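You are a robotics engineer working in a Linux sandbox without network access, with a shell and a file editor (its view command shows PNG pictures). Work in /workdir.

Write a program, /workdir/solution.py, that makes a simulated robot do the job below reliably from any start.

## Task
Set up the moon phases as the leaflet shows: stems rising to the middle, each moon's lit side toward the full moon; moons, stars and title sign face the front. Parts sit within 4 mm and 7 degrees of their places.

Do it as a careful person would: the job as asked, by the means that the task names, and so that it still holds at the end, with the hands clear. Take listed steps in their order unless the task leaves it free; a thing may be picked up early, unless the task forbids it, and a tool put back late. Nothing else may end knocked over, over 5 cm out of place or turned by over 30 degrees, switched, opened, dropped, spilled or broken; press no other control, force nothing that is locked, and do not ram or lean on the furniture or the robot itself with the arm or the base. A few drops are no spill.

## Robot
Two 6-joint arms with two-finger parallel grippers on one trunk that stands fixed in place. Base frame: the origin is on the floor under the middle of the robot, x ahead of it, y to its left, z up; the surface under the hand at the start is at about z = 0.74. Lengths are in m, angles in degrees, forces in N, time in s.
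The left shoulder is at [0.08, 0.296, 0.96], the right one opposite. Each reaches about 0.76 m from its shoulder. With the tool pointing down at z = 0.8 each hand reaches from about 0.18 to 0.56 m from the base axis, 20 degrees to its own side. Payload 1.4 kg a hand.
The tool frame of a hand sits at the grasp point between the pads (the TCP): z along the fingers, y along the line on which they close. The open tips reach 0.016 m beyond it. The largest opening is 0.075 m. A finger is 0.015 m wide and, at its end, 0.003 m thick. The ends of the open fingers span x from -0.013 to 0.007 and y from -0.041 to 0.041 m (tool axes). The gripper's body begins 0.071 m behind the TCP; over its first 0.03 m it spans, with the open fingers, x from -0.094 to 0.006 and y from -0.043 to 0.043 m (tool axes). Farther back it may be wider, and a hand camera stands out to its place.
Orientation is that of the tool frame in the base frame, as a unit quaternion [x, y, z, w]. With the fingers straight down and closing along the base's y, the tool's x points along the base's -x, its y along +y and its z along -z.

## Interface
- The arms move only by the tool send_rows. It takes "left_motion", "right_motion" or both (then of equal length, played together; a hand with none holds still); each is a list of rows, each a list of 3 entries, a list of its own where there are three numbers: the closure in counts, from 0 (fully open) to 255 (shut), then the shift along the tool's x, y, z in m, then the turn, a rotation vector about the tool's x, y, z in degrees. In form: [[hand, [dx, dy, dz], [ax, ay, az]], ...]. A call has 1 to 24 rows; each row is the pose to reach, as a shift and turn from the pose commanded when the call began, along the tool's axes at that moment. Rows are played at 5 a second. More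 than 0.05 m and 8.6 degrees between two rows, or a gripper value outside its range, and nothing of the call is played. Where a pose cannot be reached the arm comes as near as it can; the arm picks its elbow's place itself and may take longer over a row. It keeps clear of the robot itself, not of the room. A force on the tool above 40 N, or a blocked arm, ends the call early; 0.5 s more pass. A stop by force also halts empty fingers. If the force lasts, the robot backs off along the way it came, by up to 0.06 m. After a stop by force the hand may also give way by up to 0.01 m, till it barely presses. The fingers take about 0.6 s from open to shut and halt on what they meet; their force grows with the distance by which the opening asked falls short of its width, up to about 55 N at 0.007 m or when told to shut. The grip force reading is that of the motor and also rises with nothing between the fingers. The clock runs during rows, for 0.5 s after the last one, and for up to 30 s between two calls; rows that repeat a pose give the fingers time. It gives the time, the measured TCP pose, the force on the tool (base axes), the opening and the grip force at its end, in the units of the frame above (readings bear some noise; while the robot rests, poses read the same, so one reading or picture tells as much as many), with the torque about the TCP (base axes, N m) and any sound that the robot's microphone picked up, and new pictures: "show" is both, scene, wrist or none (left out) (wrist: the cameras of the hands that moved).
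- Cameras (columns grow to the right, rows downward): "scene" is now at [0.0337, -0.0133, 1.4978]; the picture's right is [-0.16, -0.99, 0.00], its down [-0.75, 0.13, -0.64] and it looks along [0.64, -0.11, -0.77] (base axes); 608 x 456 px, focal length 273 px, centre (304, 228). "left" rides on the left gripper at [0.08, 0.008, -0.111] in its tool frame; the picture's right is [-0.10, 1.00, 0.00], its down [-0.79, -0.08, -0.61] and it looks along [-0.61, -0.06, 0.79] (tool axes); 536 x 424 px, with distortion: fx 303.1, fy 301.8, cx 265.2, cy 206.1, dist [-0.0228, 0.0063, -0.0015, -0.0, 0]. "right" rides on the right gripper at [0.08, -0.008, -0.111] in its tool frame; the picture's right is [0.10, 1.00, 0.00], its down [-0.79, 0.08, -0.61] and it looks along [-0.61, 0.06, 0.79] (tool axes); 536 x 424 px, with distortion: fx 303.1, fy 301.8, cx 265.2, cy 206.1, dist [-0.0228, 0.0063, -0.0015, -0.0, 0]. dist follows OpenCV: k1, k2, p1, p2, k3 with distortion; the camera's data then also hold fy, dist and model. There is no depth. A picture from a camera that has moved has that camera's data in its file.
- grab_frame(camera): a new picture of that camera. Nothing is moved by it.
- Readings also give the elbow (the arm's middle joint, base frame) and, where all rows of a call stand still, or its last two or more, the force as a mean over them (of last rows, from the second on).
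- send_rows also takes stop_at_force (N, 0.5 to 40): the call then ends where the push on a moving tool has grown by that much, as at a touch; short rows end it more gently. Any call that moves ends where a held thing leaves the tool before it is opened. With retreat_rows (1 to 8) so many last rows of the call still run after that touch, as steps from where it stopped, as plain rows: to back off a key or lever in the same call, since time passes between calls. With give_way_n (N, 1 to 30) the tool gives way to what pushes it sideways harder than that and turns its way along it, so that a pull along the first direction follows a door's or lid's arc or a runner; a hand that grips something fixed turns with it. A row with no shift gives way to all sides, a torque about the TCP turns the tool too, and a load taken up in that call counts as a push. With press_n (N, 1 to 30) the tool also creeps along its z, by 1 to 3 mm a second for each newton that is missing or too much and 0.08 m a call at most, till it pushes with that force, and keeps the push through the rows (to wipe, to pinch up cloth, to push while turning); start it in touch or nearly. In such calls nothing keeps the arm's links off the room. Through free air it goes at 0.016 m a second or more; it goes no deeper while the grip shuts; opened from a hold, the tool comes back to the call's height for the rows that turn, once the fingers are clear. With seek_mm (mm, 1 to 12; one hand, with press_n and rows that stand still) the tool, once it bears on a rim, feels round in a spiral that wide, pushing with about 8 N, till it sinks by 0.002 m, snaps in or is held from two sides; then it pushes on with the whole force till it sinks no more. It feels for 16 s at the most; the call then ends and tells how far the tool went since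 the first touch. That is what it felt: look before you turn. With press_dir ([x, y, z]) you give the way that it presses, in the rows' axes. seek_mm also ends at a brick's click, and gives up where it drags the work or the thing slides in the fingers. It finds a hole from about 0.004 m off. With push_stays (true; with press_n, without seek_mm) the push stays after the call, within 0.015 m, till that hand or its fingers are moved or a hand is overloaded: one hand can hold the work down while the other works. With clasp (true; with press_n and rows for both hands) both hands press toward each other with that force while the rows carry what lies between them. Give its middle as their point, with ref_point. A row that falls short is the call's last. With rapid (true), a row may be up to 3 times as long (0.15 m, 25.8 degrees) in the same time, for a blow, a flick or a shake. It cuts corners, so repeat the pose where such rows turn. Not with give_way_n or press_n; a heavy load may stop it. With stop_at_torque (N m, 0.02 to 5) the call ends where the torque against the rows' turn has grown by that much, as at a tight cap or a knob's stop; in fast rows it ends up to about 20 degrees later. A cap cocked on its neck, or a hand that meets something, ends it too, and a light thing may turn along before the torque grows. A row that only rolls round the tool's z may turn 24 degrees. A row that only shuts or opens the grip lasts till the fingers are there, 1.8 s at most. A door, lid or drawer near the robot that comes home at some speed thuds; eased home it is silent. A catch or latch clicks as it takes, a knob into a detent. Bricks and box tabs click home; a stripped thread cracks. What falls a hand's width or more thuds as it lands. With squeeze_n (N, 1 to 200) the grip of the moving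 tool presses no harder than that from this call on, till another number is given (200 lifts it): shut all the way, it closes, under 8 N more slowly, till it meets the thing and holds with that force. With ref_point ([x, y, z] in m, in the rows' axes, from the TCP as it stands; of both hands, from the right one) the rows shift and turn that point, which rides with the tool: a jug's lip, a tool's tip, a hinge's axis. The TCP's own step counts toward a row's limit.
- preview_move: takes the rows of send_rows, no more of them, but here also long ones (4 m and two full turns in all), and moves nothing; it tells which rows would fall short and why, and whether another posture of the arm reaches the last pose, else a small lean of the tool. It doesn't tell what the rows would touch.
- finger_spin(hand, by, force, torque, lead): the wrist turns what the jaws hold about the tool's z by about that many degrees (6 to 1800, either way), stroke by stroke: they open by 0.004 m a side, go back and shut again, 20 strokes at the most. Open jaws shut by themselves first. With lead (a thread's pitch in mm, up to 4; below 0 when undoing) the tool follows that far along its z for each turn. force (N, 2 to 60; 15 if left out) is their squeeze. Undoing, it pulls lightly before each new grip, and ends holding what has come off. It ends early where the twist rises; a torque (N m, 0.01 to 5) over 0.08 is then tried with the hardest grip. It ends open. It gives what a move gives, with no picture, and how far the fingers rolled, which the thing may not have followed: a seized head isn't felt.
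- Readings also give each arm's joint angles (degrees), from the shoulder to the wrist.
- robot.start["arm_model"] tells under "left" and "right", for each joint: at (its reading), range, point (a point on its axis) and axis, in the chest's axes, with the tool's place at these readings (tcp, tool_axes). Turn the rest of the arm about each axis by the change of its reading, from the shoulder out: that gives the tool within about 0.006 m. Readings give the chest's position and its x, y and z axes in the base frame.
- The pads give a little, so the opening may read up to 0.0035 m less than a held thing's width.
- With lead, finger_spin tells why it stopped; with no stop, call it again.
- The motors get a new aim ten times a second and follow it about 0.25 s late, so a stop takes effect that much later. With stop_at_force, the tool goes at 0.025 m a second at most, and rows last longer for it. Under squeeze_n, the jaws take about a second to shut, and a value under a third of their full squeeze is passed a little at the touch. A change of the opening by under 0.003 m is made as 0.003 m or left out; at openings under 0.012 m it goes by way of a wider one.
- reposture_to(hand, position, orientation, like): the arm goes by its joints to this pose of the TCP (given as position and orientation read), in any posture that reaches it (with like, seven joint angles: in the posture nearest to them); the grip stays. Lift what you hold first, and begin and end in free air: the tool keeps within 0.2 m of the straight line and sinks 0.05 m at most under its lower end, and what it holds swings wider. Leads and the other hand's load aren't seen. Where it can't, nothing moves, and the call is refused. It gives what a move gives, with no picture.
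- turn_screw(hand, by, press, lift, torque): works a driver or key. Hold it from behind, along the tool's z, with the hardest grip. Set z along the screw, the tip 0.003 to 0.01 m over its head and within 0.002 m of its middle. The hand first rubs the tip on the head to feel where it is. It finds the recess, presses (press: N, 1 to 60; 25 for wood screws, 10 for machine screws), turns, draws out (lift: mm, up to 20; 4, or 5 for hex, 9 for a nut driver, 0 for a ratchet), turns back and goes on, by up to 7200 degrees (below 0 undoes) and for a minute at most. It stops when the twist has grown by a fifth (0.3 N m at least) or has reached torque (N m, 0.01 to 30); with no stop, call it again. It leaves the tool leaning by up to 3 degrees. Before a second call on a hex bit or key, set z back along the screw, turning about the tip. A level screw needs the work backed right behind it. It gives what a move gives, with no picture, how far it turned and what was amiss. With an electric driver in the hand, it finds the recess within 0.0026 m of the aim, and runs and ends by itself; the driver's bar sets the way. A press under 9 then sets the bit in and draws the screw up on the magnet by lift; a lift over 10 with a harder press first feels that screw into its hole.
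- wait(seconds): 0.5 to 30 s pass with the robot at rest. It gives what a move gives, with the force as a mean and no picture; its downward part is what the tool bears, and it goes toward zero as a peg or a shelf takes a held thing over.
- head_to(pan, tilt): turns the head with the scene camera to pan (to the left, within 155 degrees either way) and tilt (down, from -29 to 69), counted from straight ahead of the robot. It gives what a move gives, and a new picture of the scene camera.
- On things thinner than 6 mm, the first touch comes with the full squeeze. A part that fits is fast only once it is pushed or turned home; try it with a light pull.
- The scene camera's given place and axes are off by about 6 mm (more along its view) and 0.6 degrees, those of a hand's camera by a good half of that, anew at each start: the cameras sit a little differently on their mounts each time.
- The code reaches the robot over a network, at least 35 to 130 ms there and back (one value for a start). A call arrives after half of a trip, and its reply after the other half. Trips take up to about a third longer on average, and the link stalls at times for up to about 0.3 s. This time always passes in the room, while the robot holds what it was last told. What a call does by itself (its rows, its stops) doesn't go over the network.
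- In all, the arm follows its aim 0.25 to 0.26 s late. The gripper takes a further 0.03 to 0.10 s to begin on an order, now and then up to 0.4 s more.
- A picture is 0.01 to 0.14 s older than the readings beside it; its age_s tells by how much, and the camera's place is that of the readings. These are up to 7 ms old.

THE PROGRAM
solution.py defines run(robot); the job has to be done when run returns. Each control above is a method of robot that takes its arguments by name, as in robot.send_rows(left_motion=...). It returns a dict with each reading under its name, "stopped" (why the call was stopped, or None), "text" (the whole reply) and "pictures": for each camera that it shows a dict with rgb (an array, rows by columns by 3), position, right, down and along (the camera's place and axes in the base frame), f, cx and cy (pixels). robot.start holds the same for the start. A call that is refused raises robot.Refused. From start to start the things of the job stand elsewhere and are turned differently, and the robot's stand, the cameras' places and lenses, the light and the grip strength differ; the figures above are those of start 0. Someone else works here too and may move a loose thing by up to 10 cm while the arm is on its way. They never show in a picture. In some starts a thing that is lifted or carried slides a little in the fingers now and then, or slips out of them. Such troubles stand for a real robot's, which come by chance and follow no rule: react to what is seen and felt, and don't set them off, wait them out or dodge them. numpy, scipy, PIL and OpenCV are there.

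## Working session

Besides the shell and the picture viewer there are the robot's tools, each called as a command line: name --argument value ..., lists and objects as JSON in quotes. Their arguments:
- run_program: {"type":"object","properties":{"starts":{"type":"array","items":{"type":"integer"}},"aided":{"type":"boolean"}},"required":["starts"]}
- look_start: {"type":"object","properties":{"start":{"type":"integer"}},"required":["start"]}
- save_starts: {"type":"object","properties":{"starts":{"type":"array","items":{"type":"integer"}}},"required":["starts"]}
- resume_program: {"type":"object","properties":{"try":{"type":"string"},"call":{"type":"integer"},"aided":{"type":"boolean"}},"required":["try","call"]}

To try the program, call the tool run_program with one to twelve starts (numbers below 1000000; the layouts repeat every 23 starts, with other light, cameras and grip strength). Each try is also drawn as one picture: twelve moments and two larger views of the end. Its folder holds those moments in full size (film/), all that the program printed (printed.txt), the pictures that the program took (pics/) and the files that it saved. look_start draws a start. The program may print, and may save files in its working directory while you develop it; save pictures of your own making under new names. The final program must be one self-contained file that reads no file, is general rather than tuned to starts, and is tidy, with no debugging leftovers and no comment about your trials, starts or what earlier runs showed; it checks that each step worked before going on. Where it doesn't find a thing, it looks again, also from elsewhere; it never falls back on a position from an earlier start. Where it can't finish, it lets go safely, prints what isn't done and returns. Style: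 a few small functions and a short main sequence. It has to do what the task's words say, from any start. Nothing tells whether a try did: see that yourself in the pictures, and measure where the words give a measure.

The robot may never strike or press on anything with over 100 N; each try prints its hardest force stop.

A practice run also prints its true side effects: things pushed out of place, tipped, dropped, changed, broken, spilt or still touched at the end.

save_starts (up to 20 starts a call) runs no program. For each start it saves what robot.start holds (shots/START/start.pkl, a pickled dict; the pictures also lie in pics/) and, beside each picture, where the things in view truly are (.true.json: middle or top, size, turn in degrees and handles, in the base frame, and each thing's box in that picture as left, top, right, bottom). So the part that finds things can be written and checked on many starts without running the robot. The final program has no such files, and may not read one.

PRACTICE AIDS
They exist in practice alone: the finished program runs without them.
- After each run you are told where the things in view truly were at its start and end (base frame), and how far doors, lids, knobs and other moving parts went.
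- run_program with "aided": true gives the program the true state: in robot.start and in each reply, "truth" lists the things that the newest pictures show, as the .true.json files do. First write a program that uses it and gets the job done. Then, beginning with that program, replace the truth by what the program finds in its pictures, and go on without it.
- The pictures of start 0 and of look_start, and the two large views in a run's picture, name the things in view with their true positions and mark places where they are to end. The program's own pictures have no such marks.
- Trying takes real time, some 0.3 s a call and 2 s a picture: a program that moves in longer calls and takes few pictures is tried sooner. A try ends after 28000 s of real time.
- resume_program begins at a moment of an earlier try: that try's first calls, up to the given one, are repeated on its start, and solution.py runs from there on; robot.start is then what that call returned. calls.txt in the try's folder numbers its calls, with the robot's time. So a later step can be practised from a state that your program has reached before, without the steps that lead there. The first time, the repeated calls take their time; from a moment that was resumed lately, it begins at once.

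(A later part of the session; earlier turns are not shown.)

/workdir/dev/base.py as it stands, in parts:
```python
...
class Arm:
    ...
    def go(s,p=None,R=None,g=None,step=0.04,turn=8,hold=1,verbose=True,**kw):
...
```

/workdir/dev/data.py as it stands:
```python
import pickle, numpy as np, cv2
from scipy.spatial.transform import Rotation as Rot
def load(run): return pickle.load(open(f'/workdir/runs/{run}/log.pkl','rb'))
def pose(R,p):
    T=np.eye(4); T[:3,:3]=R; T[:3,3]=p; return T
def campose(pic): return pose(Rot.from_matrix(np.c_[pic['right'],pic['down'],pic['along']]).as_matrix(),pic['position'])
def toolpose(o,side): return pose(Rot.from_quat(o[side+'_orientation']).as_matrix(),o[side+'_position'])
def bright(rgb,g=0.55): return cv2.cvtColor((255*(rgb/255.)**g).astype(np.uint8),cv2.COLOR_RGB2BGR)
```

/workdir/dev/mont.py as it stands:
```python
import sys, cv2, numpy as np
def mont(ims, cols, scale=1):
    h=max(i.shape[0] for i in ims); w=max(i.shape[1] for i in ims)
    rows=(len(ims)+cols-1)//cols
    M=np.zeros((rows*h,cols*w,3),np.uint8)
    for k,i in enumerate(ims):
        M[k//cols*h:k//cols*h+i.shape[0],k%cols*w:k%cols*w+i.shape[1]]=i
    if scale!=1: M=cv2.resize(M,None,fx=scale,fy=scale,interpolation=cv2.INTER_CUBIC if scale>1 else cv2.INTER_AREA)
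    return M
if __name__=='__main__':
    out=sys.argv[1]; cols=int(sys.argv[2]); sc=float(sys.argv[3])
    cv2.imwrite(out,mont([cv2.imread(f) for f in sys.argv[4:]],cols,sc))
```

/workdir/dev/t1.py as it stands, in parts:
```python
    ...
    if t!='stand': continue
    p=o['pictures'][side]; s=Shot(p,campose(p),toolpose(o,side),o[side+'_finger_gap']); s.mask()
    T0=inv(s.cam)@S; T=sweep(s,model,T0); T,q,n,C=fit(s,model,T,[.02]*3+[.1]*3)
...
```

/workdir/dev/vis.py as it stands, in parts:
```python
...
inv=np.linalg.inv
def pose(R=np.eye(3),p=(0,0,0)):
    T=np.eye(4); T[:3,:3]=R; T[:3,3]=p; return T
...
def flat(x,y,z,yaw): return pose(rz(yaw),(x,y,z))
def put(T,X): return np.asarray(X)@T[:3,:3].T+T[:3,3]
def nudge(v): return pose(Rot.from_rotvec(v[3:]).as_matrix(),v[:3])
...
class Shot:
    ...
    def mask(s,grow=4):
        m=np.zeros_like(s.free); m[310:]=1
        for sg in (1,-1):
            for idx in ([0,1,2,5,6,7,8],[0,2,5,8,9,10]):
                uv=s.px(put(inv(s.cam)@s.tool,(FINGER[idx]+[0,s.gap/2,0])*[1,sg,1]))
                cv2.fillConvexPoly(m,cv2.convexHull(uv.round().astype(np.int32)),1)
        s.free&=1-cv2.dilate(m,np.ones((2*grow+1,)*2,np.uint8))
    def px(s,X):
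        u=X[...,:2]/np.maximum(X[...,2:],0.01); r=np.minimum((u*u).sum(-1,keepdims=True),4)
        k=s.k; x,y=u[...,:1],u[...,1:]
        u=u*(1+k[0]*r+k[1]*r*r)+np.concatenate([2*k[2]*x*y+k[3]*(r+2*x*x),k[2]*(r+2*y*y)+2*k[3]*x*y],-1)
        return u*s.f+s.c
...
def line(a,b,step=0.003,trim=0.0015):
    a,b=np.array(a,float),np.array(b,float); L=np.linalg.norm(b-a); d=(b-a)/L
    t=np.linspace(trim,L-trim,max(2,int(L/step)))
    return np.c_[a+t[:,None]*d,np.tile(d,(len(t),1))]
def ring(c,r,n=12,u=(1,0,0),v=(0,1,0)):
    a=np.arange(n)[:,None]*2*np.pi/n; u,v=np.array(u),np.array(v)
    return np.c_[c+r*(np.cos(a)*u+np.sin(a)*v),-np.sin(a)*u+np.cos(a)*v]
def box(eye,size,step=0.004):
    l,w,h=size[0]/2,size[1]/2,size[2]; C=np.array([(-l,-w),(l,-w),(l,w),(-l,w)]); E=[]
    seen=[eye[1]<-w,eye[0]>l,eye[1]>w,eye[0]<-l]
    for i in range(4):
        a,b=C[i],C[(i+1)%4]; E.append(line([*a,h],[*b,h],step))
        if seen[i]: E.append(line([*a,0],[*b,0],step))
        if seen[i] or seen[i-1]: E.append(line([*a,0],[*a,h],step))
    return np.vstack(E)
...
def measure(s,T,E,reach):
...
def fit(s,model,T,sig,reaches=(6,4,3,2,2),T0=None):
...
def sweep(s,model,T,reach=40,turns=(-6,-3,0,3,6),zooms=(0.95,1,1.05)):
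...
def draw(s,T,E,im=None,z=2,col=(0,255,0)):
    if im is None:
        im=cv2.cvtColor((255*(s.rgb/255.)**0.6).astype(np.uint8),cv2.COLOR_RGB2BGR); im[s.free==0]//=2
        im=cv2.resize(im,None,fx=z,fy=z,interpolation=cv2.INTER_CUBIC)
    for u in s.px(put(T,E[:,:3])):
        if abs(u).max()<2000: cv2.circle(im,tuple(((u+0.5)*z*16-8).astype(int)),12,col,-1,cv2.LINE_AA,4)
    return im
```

View /workdir/v/a.png

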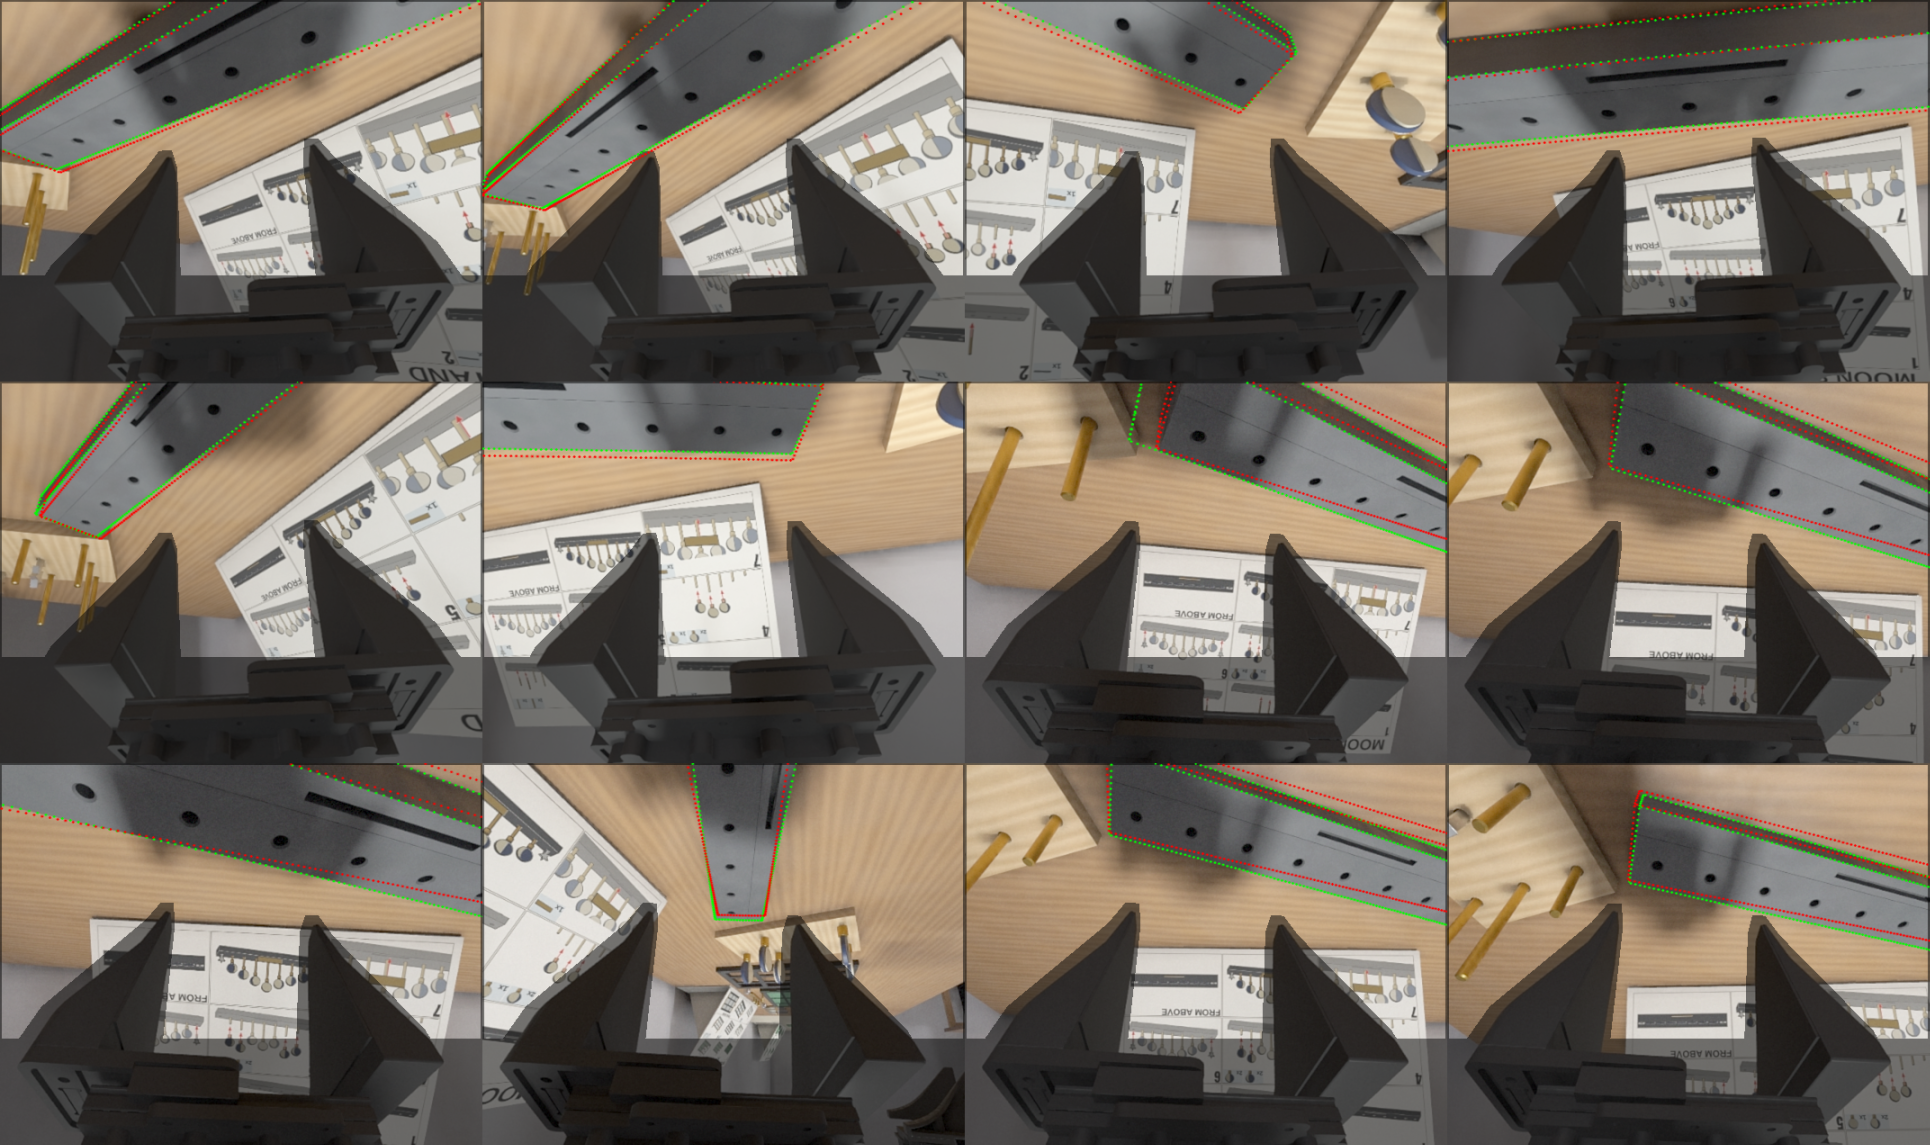

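View /workdir/v/b.png

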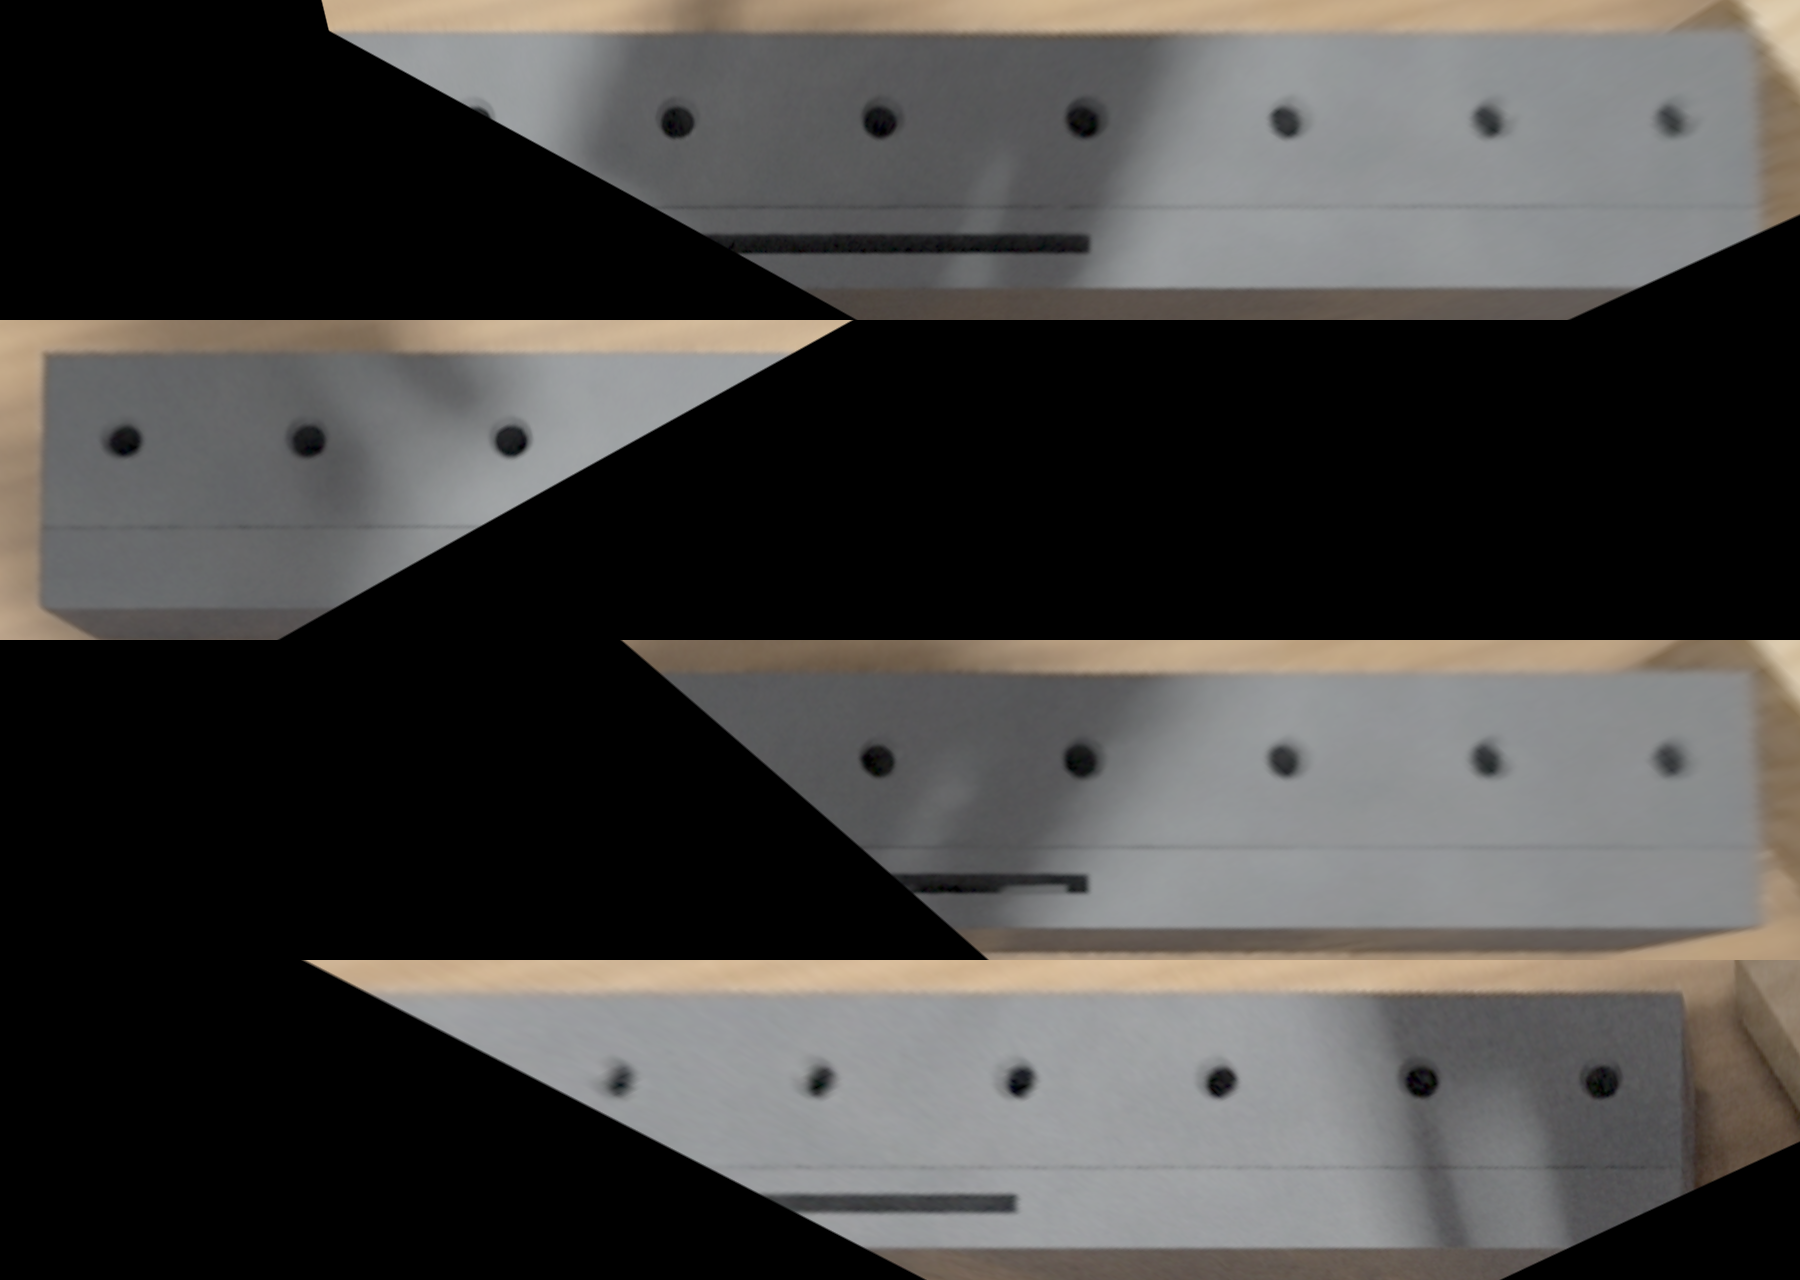

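```bash
cd /workdir; cat > dev/truth.py <<'E'
import json,numpy as np
def things(s):
    T={}
    for c in ['scene','left','right']:
        for t in json.load(open(f'/workdir/shots/{s}/pics/000_{c}.true.json'))['things']: T[(t['name'],tuple(t['centre']))]=t
    return list(T.values())
E
python3 - <<'E'
import sys; sys.path.insert(0,'/workdir/dev')
from truth import *; from vis import *
for s in range(23):
    T=things(s)
    st=[t for t in T if 'stem' in t['name'] or 'star' in t['name']]; tt=[t for t in T if t['name']=='tallest stem'][0]
    R=rz(tt['yaw']+180); o=np.array(tt['centre'])-R@[0,0.065,0]
    a=sorted((*((R.T@(t['centre']-o))[1::-1]*200).round().astype(int)*5,t['name'][:7],int((t['yaw']-tt['yaw']+180)%360)) for t in st)
    mo=[t for t in T if 'moon' in t['name']]
    y=np.median([t['yaw']%180 for t in mo])-180; R2=rz(y); h=sorted([t for t in mo if 'gib' in t['name']],key=lambda t:t['centre'][0])[0]
    b=sorted((*((R2.T@(np.array(t['centre'])-h['centre']))[1::-1]*1000).round().astype(int),t['name'][:4],int((t['yaw']-y)%360)) for t in mo)
    print(s,'stems',o[:2].round(3),tt['yaw']-180,' '.join(f'{n}({x},{yy})' for yy,x,n,w in a) if s<2 else ''.join(n[0]+n[-1] for yy,x,n,w in a),[w for *_,w in a if w],'| moons',y,' '.join(f'{n}({x},{yy}){w}' for yy,x,n,w in b) if s in(1,2,4,9) else [(n,w) for yy,x,n,w in b])
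E
```

```text
0 stems [ 0.545 -0.392] -105.0 shortes(-55,-65) shortes(0,-65) star pi(55,-65) short s(-55,0) star pi(0,0) tall st(55,0) short s(-55,65) tallest(0,65) tall st(55,65) [180, 180, 180, 180, 180, 180, 180] | moons -63.0 [('half', 180), ('gibb', 0), ('cres', 0), ('cres', 0), ('full', 0), ('gibb', 180)]
1 stems [ 0.44  -0.326] -74.0 shortes(-55,-65) shortes(0,-65) star pi(55,-65) short s(-55,0) tall st(55,0) short s(-55,65) tallest(0,65) tall st(55,65) [180, 180, 180, 180, 180, 180, 180] | moons -81.0 gibb(0,0)0 half(80,0)180 cres(-10,59)0 cres(70,60)0 full(0,120)0 gibb(80,120)180 half(14,180)180
2 stems [ 0.441 -0.38 ] -85.0 sssssissttsstttt [180, 180, 180, 180, 180, 180, 180] | moons -98.0 gibb(0,0)0 half(80,0)180 cres(-10,60)0 cres(69,60)0 full(-1,120)0 gibb(79,120)180 half(14,180)180
3 stems [ 0.599 -0.353] -119.0 sssssissttsstttt [180, 180, 180, 180, 180, 180, 180] | moons -113.0 [('gibb', 0), ('half', 180), ('cres', 0), ('cres', 0), ('gibb', 180), ('full', 0), ('half', 180)]
4 stems [ 0.553 -0.25 ] -95.0 sssisssittsstttt [180, 180, 180, 180, 180, 180] | moons -82.0 gibb(0,0)0 half(80,0)180 cres(15,41)359 cres(83,48)225 full(1,120)0 gibb(80,120)180 half(16,180)180
5 stems [ 0.525 -0.371] -115.0 sssisssittsstttt [180, 180, 180, 180, 180, 180] | moons -94.0 [('gibb', 0), ('half', 180), ('cres', 0), ('cres', 0), ('gibb', 180), ('full', 0), ('half', 180)]
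6 stems [ 0.492 -0.334] -80.0 sssssissttsstttt [180, 180, 180, 180, 180, 180, 180] | moons -93.0 [('gibb', 0), ('half', 180), ('cres', 0), ('cres', 0), ('full', 0), ('gibb', 180), ('half', 180)]
7 stems [ 0.534 -0.398] -69.0 sssssissttsstttt [180, 180, 180, 180, 180, 180, 180] | moons -82.0 [('gibb', 59), ('half', 180), ('cres', 0), ('cres', 0), ('full', 0), ('gibb', 180), ('half', 180)]
8 stems [ 0.589 -0.385] -108.0 sssssissttsstttt [180, 180, 180, 180, 180, 180, 180] | moons -103.0 [('gibb', 0), ('half', 180), ('cres', 0), ('cres', 0), ('full', 0), ('gibb', 180), ('half', 180)]
9 stems [ 0.466 -0.334] -62.0 sssssissttsstttt [180, 180, 180, 180, 180, 180, 180] | moons -89.0 gibb(0,0)0 half(80,0)180 cres(8,65)197 cres(86,75)265 full(0,120)0 gibb(72,130)213 half(15,180)180
10 stems [ 0.45 -0.41] -69.0 sssssissttsstttt [180, 180, 180, 180, 180, 180, 180] | moons -75.0 [('gibb', 0), ('half', 175), ('cres', 0), ('cres', 0), ('gibb', 180), ('full', 0), ('half', 180)]
11 stems [ 0.457 -0.423] -88.0 sssssissttsstttt [180, 180, 180, 180, 180, 180, 180] | moons -76.0 [('gibb', 0), ('half', 180), ('cres', 0), ('cres', 0), ('full', 0), ('gibb', 180), ('half', 180)]
12 stems [ 0.425 -0.392] -80.0 sssssissttsstttt [180, 180, 180, 180, 180, 180, 180] | moons -87.0 [('gibb', 0), ('half', 180), ('cres', 0), ('cres', 0), ('full', 0), ('gibb', 180), ('half', 180)]
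13 stems [ 0.46  -0.314] -65.0 sssssissttsstttt [180, 180, 180, 180, 180, 180, 180] | moons -109.0 [('gibb', 187), ('half', 211), ('cres', 0), ('cres', 0), ('full', 0), ('gibb', 180), ('half', 180)]
14 stems [ 0.402 -0.282] -84.0 sssssissttsstttt [180, 180, 180, 180, 180, 180, 180] | moons -66.0 [('half', 204), ('gibb', 0), ('cres', 136), ('cres', 0), ('full', 0), ('gibb', 215), ('half', 180)]
15 stems [ 0.493 -0.396] -93.0 sssssissttsstttt [180, 180, 180, 180, 180, 180, 180] | moons -97.0 [('gibb', 0), ('half', 180), ('cres', 0), ('cres', 0), ('full', 0), ('gibb', 180), ('half', 180)]
16 stems [ 0.579 -0.356] -91.0 sssssissttsstttt [180, 180, 180, 180, 180, 180, 180] | moons -57.0 [('gibb', 80), ('half', 180), ('cres', 0), ('cres', 0), ('full', 0), ('gibb', 180), ('half', 180)]
17 stems [ 0.536 -0.326] -95.0 sssssissttsstttt [180, 180, 180, 180, 180, 180, 180] | moons -90.0 [('gibb', 109), ('half', 180), ('cres', 98), ('cres', 0), ('full', 0), ('gibb', 180), ('half', 92)]
18 stems [ 0.498 -0.307] -98.0 sssssissttsstttt [180, 180, 180, 180, 180, 180, 180] | moons -78.0 [('half', 210), ('gibb', 0), ('cres', 0), ('cres', 0), ('gibb', 180), ('full', 338), ('half', 180)]
19 stems [ 0.488 -0.396] -92.0 sssssissttsstttt [180, 180, 180, 180, 180, 180, 180] | moons -100.0 [('gibb', 0), ('half', 180), ('cres', 0), ('cres', 0), ('gibb', 180), ('full', 0), ('half', 178)]
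20 stems [ 0.592 -0.306] -64.0 sssssisitttttt [180, 180, 180, 180, 180] | moons -82.0 [('gibb', 0), ('half', 180), ('cres', 0), ('cres', 339), ('full', 89), ('gibb', 180), ('half', 180)]
21 stems [ 0.457 -0.384] -82.0 sssssissttsstttt [180, 180, 180, 180, 180, 180, 180] | moons -84.0 [('half', 107), ('gibb', 0), ('cres', 0), ('cres', 0), ('gibb', 180), ('full', 323), ('half', 180)]
22 stems [ 0.468 -0.271] -81.0 sssssisssittsstttt [180, 180, 180, 180, 180, 180, 180] | moons -82.0 [('gibb', 256), ('half', 180), ('cres', 0), ('cres', 0), ('gibb', 180)]
```

save_starts --starts '[23,24,27,46,50,101,1004]'

```text
shots/23: start.pkl, pics/000_scene.true.json, pics/000_right.true.json, pics/000_left.true.json
shots/24: start.pkl, pics/000_scene.true.json, pics/000_right.true.json, pics/000_left.true.json
shots/27: start.pkl, pics/000_scene.true.json, pics/000_right.true.json, pics/000_left.true.json
shots/46: start.pkl, pics/000_scene.true.json, pics/000_right.true.json, pics/000_left.true.json
shots/50: start.pkl, pics/000_scene.true.json, pics/000_right.true.json, pics/000_left.true.json
shots/101: start.pkl, pics/000_scene.true.json, pics/000_right.true.json, pics/000_left.true.json
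shots/1004: start.pkl, pics/000_scene.true.json, pics/000_right.true.json, pics/000_left.true.json
```

```bash
cd /workdir; python3 - <<'E'
import sys; sys.path.insert(0,'/workdir/dev')
from truth import *; from data import *; from mont import mont
for s in (0,23,46,1,24,4,27,50,9,101,15,1004):
    T=things(s); print(s,s%23,[(t['name'][:5],t['centre'],t['yaw']) for t in T if t['name'] in('slate stand','crescent moon','tallest stem')])
for s in range(23):
    for t in things(s):
        if t['tilt'] or 'moon' in t['name'] and t['foot_top_z'][0]!=0.754: print(s,t)
ims=[cv2.rotate(bright(o['pictures'][s]['rgb'][:310],0.8),cv2.ROTATE_180) for t,s,o in load('006_start4') if t=='tray' and s=='left']
cv2.imwrite('/workdir/v/a.png',mont(ims[:6],3,1.2))
E
```

```text
0 0 [('slate', [0.512, -0.054, 0.753], -82.0), ('cresc', [0.483, 0.268, 0.783], -63.0), ('talle', [0.608, -0.409, 0.802], 75.0), ('cresc', [0.447, 0.34, 0.783], -63.0)]
23 0 [('slate', [0.512, -0.053, 0.753], -82.0), ('cresc', [0.483, 0.269, 0.783], -63.0), ('talle', [0.608, -0.409, 0.802], 75.0), ('cresc', [0.447, 0.34, 0.783], -63.0)]
46 0 [('slate', [0.512, -0.053, 0.753], -82.0), ('cresc', [0.483, 0.269, 0.783], -63.0), ('talle', [0.608, -0.409, 0.802], 75.0), ('cresc', [0.447, 0.34, 0.783], -63.0)]
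1 1 [('slate', [0.524, 0.004, 0.753], -106.0), ('cresc', [0.504, 0.308, 0.783], -81.0), ('talle', [0.502, -0.308, 0.802], 106.0), ('cresc', [0.491, 0.387, 0.783], -81.0)]
24 1 [('slate', [0.524, 0.004, 0.753], -106.0), ('cresc', [0.504, 0.308, 0.783], -81.0), ('talle', [0.502, -0.308, 0.802], 106.0), ('cresc', [0.491, 0.387, 0.783], -81.0)]
4 4 [('slate', [0.475, 0.069, 0.753], -88.0), ('cresc', [0.465, 0.357, 0.783], 143.0), ('talle', [0.618, -0.256, 0.802], 85.0), ('cresc', [0.449, 0.424, 0.783], -83.0)]
27 4 [('slate', [0.476, 0.069, 0.753], -88.0), ('cresc', [0.465, 0.357, 0.783], 143.0), ('talle', [0.618, -0.256, 0.802], 85.0), ('cresc', [0.449, 0.423, 0.783], -83.0)]
50 4 [('slate', [0.476, 0.069, 0.753], -88.0), ('cresc', [0.465, 0.357, 0.783], 143.0), ('talle', [0.618, -0.256, 0.802], 85.0), ('cresc', [0.449, 0.423, 0.783], -83.0)]
9 9 [('slate', [0.338, 0.187, 0.753], -75.0), ('cresc', [0.551, 0.273, 0.783], 176.0), ('talle', [0.523, -0.303, 0.802], 118.0), ('cresc', [0.54, 0.351, 0.783], 108.0)]
101 9 [('slate', [0.338, 0.187, 0.753], -76.0), ('cresc', [0.551, 0.273, 0.783], 176.0), ('talle', [0.523, -0.303, 0.802], 118.0), ('cresc', [0.54, 0.351, 0.783], 108.0)]
15 15 [('slate', [0.522, -0.041, 0.753], 103.0), ('cresc', [0.474, 0.272, 0.783], -97.0), ('talle', [0.558, -0.399, 0.802], 87.0), ('cresc', [0.484, 0.351, 0.783], -97.0)]
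1004 15 [('slate', [0.522, -0.041, 0.753], 103.0), ('cresc', [0.474, 0.272, 0.783], -97.0), ('talle', [0.557, -0.4, 0.802], 87.0), ('cresc', [0.484, 0.351, 0.783], -97.0)]
```

View /workdir/v/a.png

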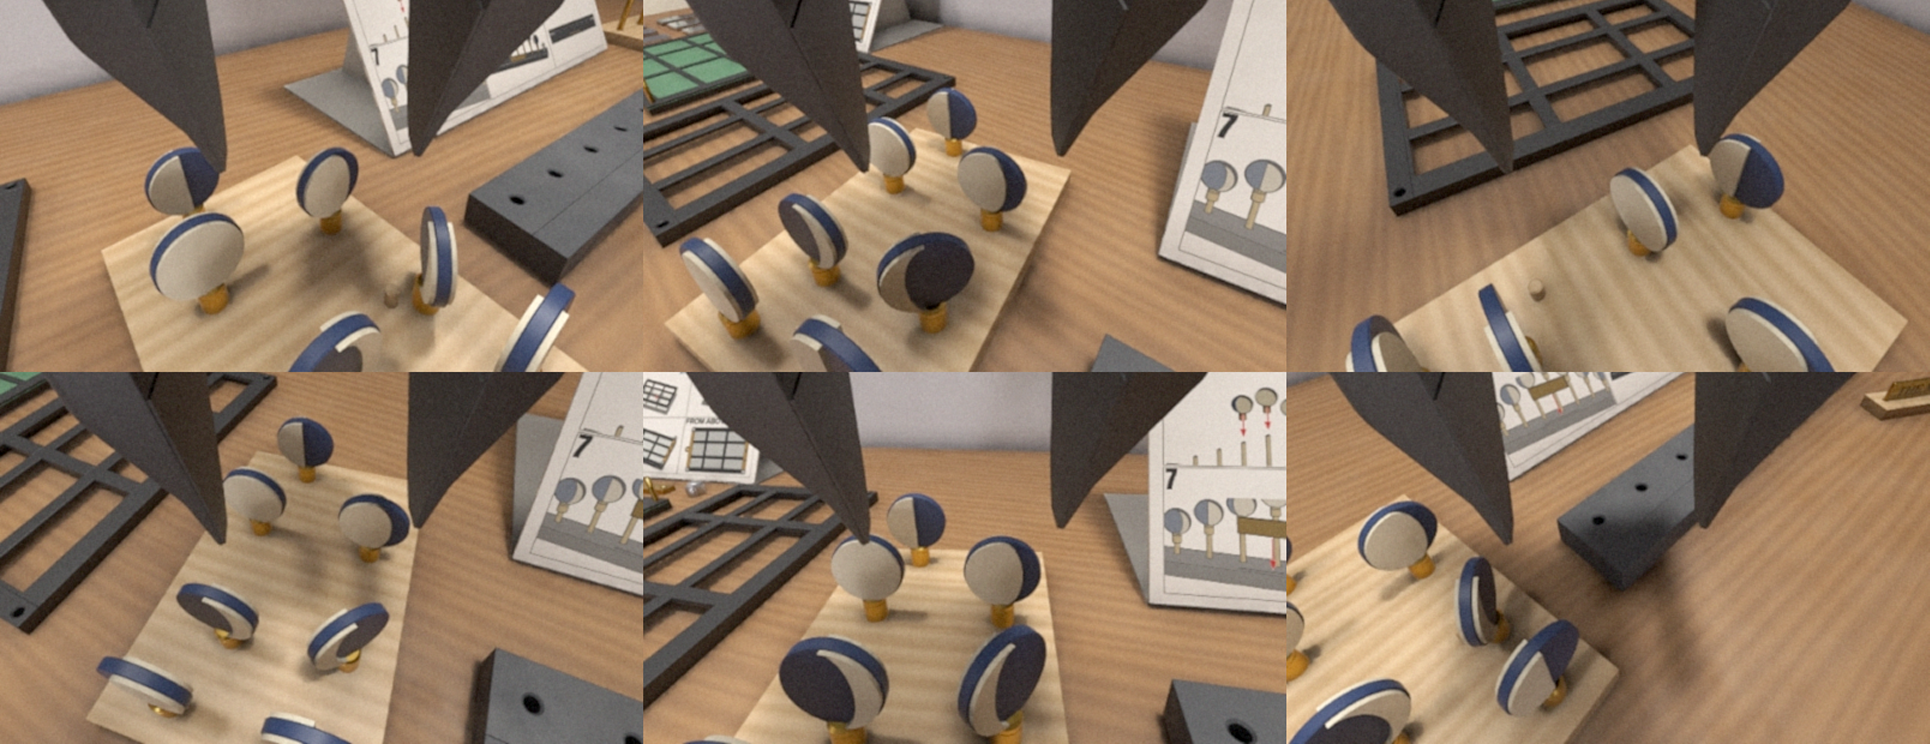

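```bash
cd /workdir; cat >> dev/vis.py <<'E'
def rod(eye,foot,r,z0,z1,step=0.003,cap=True):
    v=np.r_[eye[:2]-np.array(foot),0]; d=np.linalg.norm(v); v/=d; u=np.array([-v[1],v[0],0]); k=min(r/d,1); c=np.r_[foot,0]
    E=[line(c+r*(k*v+sg*np.sqrt(1-k*k)*u)+[0,0,z0],c+r*(k*v+sg*np.sqrt(1-k*k)*u)+[0,0,z1],step) for sg in (1,-1)]
    if cap: E.append(ring(c+[0,0,z1],r,12,-v,u)[[11,0,1]])
    return np.vstack(E)
def dims(items,model,par,free,iters=4):
    """items: list of [shot,T]; joint refinement of model dimensions"""
    par=dict(par)
    for it in range(iters):
        H=np.eye(len(free))*1e2; g=np.zeros(len(free))
        for it_ in items:
            s,T=it_[:2]; T,q,n,C=fit(s,lambda e:model(e,**par),T,[.02]*3+[.1]*3,reaches=(3,2)); it_[1]=T
            if q<0.6: continue
            eye=inv(T)[:3,3]; E=model(eye,**par); q,n,w,vis=measure(s,T,E,3 if it<2 else 2)
            res=lambda M,E:((s.px(put(M,E[:,:3]))-q)*n).sum(1)
            r=res(T,E); A=np.stack([(res(T@nudge(e),E)-r)/1e-6 for e in np.eye(6)*1e-6],1)
            try: B=np.stack([(res(T,model(eye,**{**par,k:par[k]+1e-8}))-r)/1e-8 for k in free],1)
            except ValueError: continue
            w=w/(1+(r/0.8)**2)**2; P=inv(A.T@(A*w[:,None])+np.eye(6)*100); AB=A.T@(B*w[:,None])
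            H+=B.T@(B*w[:,None])-AB.T@P@AB; g+=B.T@(w*r)-AB.T@P@(A.T@(w*r))
        for k,d in zip(free,-np.linalg.solve(H,g)): par[k]+=d
    print({k:round(v*1000,2) for k,v in par.items()})
    return par
E
cat > dev/t2.py <<'E'
import sys,pickle; sys.path.insert(0,'/workdir/dev')
from data import load,campose,toolpose
from vis import *
from mont import mont
def stand(eye,hy=0.010,hr=0.0043,hz=0.0245,p=0.05,pe=0.195,sy=-0.021,sw=0.0025,sl=0.051,W=0.064,Hh=0.026):
    E=[box(eye,(0.43,W,Hh),0.0051)]
    for x in (-pe,-3*p,-2*p,-p,0,p,2*p,3*p,pe): E.append(ring(np.array([x,hy,hz]),hr,10))
    for k in (1,-1): E+=[line((-sl,sy+k*sw,Hh),(sl,sy+k*sw,Hh),0.0051),line((k*sl,sy-sw,Hh),(k*sl,sy+sw,Hh))]
    return np.vstack(E)
ST=[(-1,-1,.05),(0,-1,.05),(-1,0,.072),(1,0,.094),(-1,1,.072),(0,1,.116),(1,1,.094)]
def srack(eye,l=0.15,w=0.17,h=0.016,a=0.055,b=0.065,r=0.004,z=0.004,cy=0):
    E=[box(eye-[0,cy,0],(l,w,h),0.0051)+[0,cy,0,0,0,0]]
    for i,j,L in ST: E.append(rod(eye,(i*a,j*b),r,0.02,z+L,0.0041))
    return np.vstack(E)
def mrack(eye,l=0.13,w=0.22,h=0.014,sr=0.007,cx=0,cy=0):
    E=[box(eye-[cx,cy,0],(l,w,h),0.0051)+[cx,cy,0,0,0,0]]
    for x,y in ((-.035,-.09),(.045,-.09),(-.035,.03),(.045,.03),(-.02,.09)): E.append(rod(eye,(x,y),sr,0.014,0.027,0.003,False))
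    return np.vstack(E)
TR={1:((0.524,0.004,-106),(0.4395,-0.326,-74),(0.434,0.368,-81)),2:((0.472,-0.044,-90),(0.441,-0.38,-85),(0.359,0.329,-98)),4:((0.475,0.069,-88),(0.5535,-0.25,-95),(0.406,0.433,-82)),10:((0.492,-0.054,-95),(0.45,-0.41,-69),(0.4,0.303,-75))}
def world(st,kind):
    x,y,a=TR[st][['stand','srack','mrack'].index(kind)]; T=flat(x,y,0.74,a)
    return T@pose(p=(0.035,0.09,0)) if kind=='mrack' else T
if __name__=='__main__':
  I={'stand':[],'srack':[],'mrack':[]}
  for st in TR:
    for t,side,o in load(f'006_start{st}'):
        if t not in('stand','tray'): continue
        k='stand' if t=='stand' else 'srack' if side=='right' else 'mrack'
        p=o['pictures'][side]; s=Shot(p,campose(p),toolpose(o,side),o[side+'_finger_gap']); s.mask()
        m=globals()[k]; T=sweep(s,m,inv(s.cam)@world(st,k)); T,q,n,C=fit(s,m,T,[.02]*3+[.1]*3)
        I[k].append([s,T,st,side,o[side+'_joint angles'],q,n])
  for k in I: print(k,[round(i[5],2) for i in I[k]])
  pickle.dump(I,open('/workdir/dev/I.pkl','wb'))
  cv2.imwrite('/workdir/v/a.png',mont([draw(i[0],i[1],globals()[k](inv(i[1])[:3,3]),z=1)[:310] for k in ('srack','mrack') for i in I[k][::4]],4,0.9))
E
time python3 dev/t2.py
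```

```text
stand [np.float64(0.84), np.float64(0.84), np.float64(0.81), np.float64(0.79), np.float64(0.84), np.float64(0.85), np.float64(0.82), np.float64(0.85), np.float64(0.88), np.float64(0.85), np.float64(0.79), np.float64(0.84), np.float64(0.83), np.float64(0.92), np.float64(0.76), np.float64(0.88), np.float64(0.83), np.float64(0.69), np.float64(0.88), np.float64(0.88), np.float64(0.74), np.float64(0.76), np.float64(0.77), np.float64(0.89), np.float64(0.92), np.float64(0.93), np.float64(0.77), np.float64(0.9), np.float64(0.73), np.float64(0.72), np.float64(0.58), np.float64(0.8), np.float64(0.85), np.float64(0.82), np.float64(0.78), np.float64(0.94), np.float64(0.93), np.float64(0.84), np.float64(0.85), np.float64(0.81), np.float64(0.96), np.float64(0.92), np.float64(0.77), np.float64(0.84), np.float64(0.79), np.float64(0.89), np.float64(0.85), np.float64(0.83), np.float64(0.8), np.float64(0.81), np.float64(0.83), np.float64(0.8), np.float64(0.73), np.float64(0.77), np.float64(0.81), np.float64(0.81), np.float64(0.63), np.float64(0.7), np.float64(0.87), np.float64(0.85), np.float64(0.84), np.float64(0.84), np.float64(0.73), np.float64(0.84), np.float64(0.72), np.float64(0.82), np.float64(0.83), np.float64(0.8), np.float64(0.71), np.float64(0.69), np.float64(0.83), np.float64(0.74), np.float64(0.87), np.float64(0.91), np.float64(0.87), np.float64(0.85), np.float64(0.85), np.float64(0.88), np.float64(0.72), np.float64(0.81), np.float64(0.8), np.float64(0.77), np.float64(0.87), np.float64(0.84), np.float64(0.81), np.float64(0.81), np.float64(0.86), np.float64(0.76), np.float64(0.88), np.float64(0.76), np.float64(0.83), np.float64(0.79), np.float64(0.8), np.float64(0.75), np.float64(0.85), np.float64(0.77)]
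srack [np.float64(0.65), np.float64(0.58), np.float64(0.52), np.float64(0.6), np.float64(0.54), np.float64(0.48), np.float64(0.61), np.float64(0.64), np.float64(0.6), np.float64(0.58), np.float64(0.47), np.float64(0.66), np.float64(0.63), np.float64(0.62), np.float64(0.69), np.float64(0.71), np.float64(0.59), np.float64(0.49), np.float64(0.57), np.float64(0.56), np.float64(0.57), np.float64(0.61), np.float64(0.54), np.float64(0.59), np.float64(0.85), np.float64(0.64), np.float64(0.72), np.float64(0.75), np.float64(0.58), np.float64(0.62), np.float64(0.65), np.float64(0.61)]
mrack [np.float64(0.4), np.float64(0.38), np.float64(0.43), np.float64(0.44), np.float64(0.51), np.float64(0.54), np.float64(0.42), np.float64(0.36), np.float64(0.55), np.float64(0.29), np.float64(0.5), np.float64(0.52), np.float64(0.55), np.float64(0.51), np.float64(0.61), np.float64(0.53), np.float64(0.45), np.float64(0.36), np.float64(0.56), np.float64(0.33), np.float64(0.44), np.float64(0.61), np.float64(0.53), np.float64(0.35), np.float64(0.45), np.float64(0.37), np.float64(0.54), np.float64(0.58), np.float64(0.51), np.float64(0.53), np.float64(0.61), np.float64(0.41)]
real	0m20.026s
user	0m16.567s
sys	0m3.609s
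```

View /workdir/v/a.png

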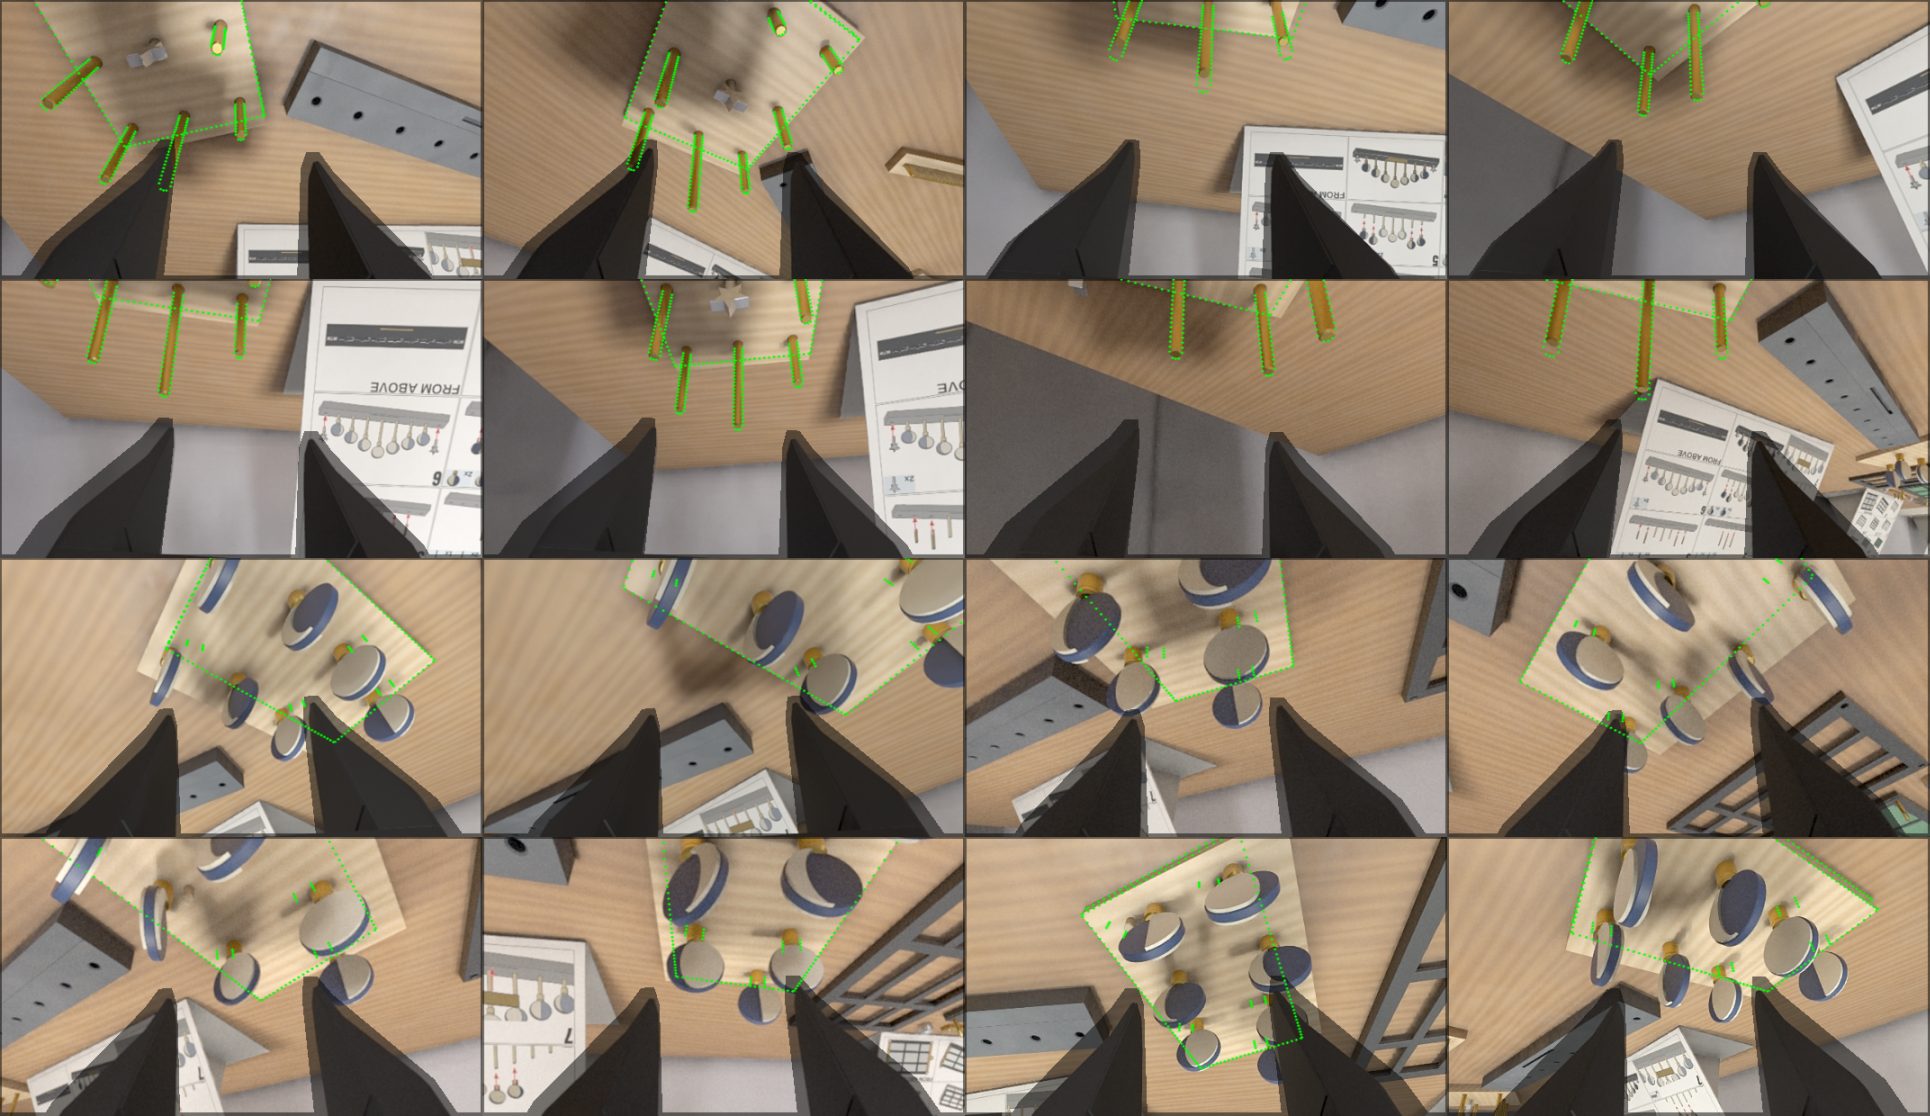

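```bash
cd /workdir; cat dev/base.py > solution.py; cat >> solution.py <<'E'
def run(robot):
    log=[]; seen={}
    def note(o):
        for t in o.get('truth',[]): seen[t['name']]=t
    def snap(a,tag,**kw):
        o=a.go(verbose=False,show='wrist',**kw); log.append((tag,a.side,o)); note(o)
    robot.head_to(pan=150,tilt=0)
    L=Arm(robot,'left'); R=Arm(robot,'right')
    snap(L,'x',p=[0.2,0.5,0.95],R=T(80,0))
    snap(R,'x',p=[0.36,-0.34,0.93],R=T(0,0))
    snap(R,'x',p=[0.33,-0.08,0.88],R=T(0,0))
    snap(L,'x',p=[0.45,0.34,0.9],R=T(0,0))
    p=np.array([0.5,-0.1,0.81]); snap(R,'step',p=p,R=T(25,20))
    for ax in np.eye(3):
        for d in (1,1,1,1,-1,-1,-1,-1,3,-3):
            p=p+ax*d/1000; snap(R,'step',p=p)
            print('step',ax,d,((R.mp-p)*1000).round(1),R.o['right_ft_force'])
    for k in range(3):
        o=robot.wait(seconds=1); print(((np.array(o['right_position'])-p)*1000).round(1))
    R.go([0.42,-0.1,0.9],T(0,10))
    R.go([0.55,0.0,0.85],T(90,20),g=200)
    snap(L,'side',p=[0.40,0.06,0.84],R=T(-10,35))
    for k,v in seen.items():
        if 'moon' not in k and 'stem' not in k or 'rack' in k: print({a:b for a,b in v.items() if a!='box'})
    pickle.dump(log,open('log.pkl','wb'))
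E
```

```text
(no output)
```

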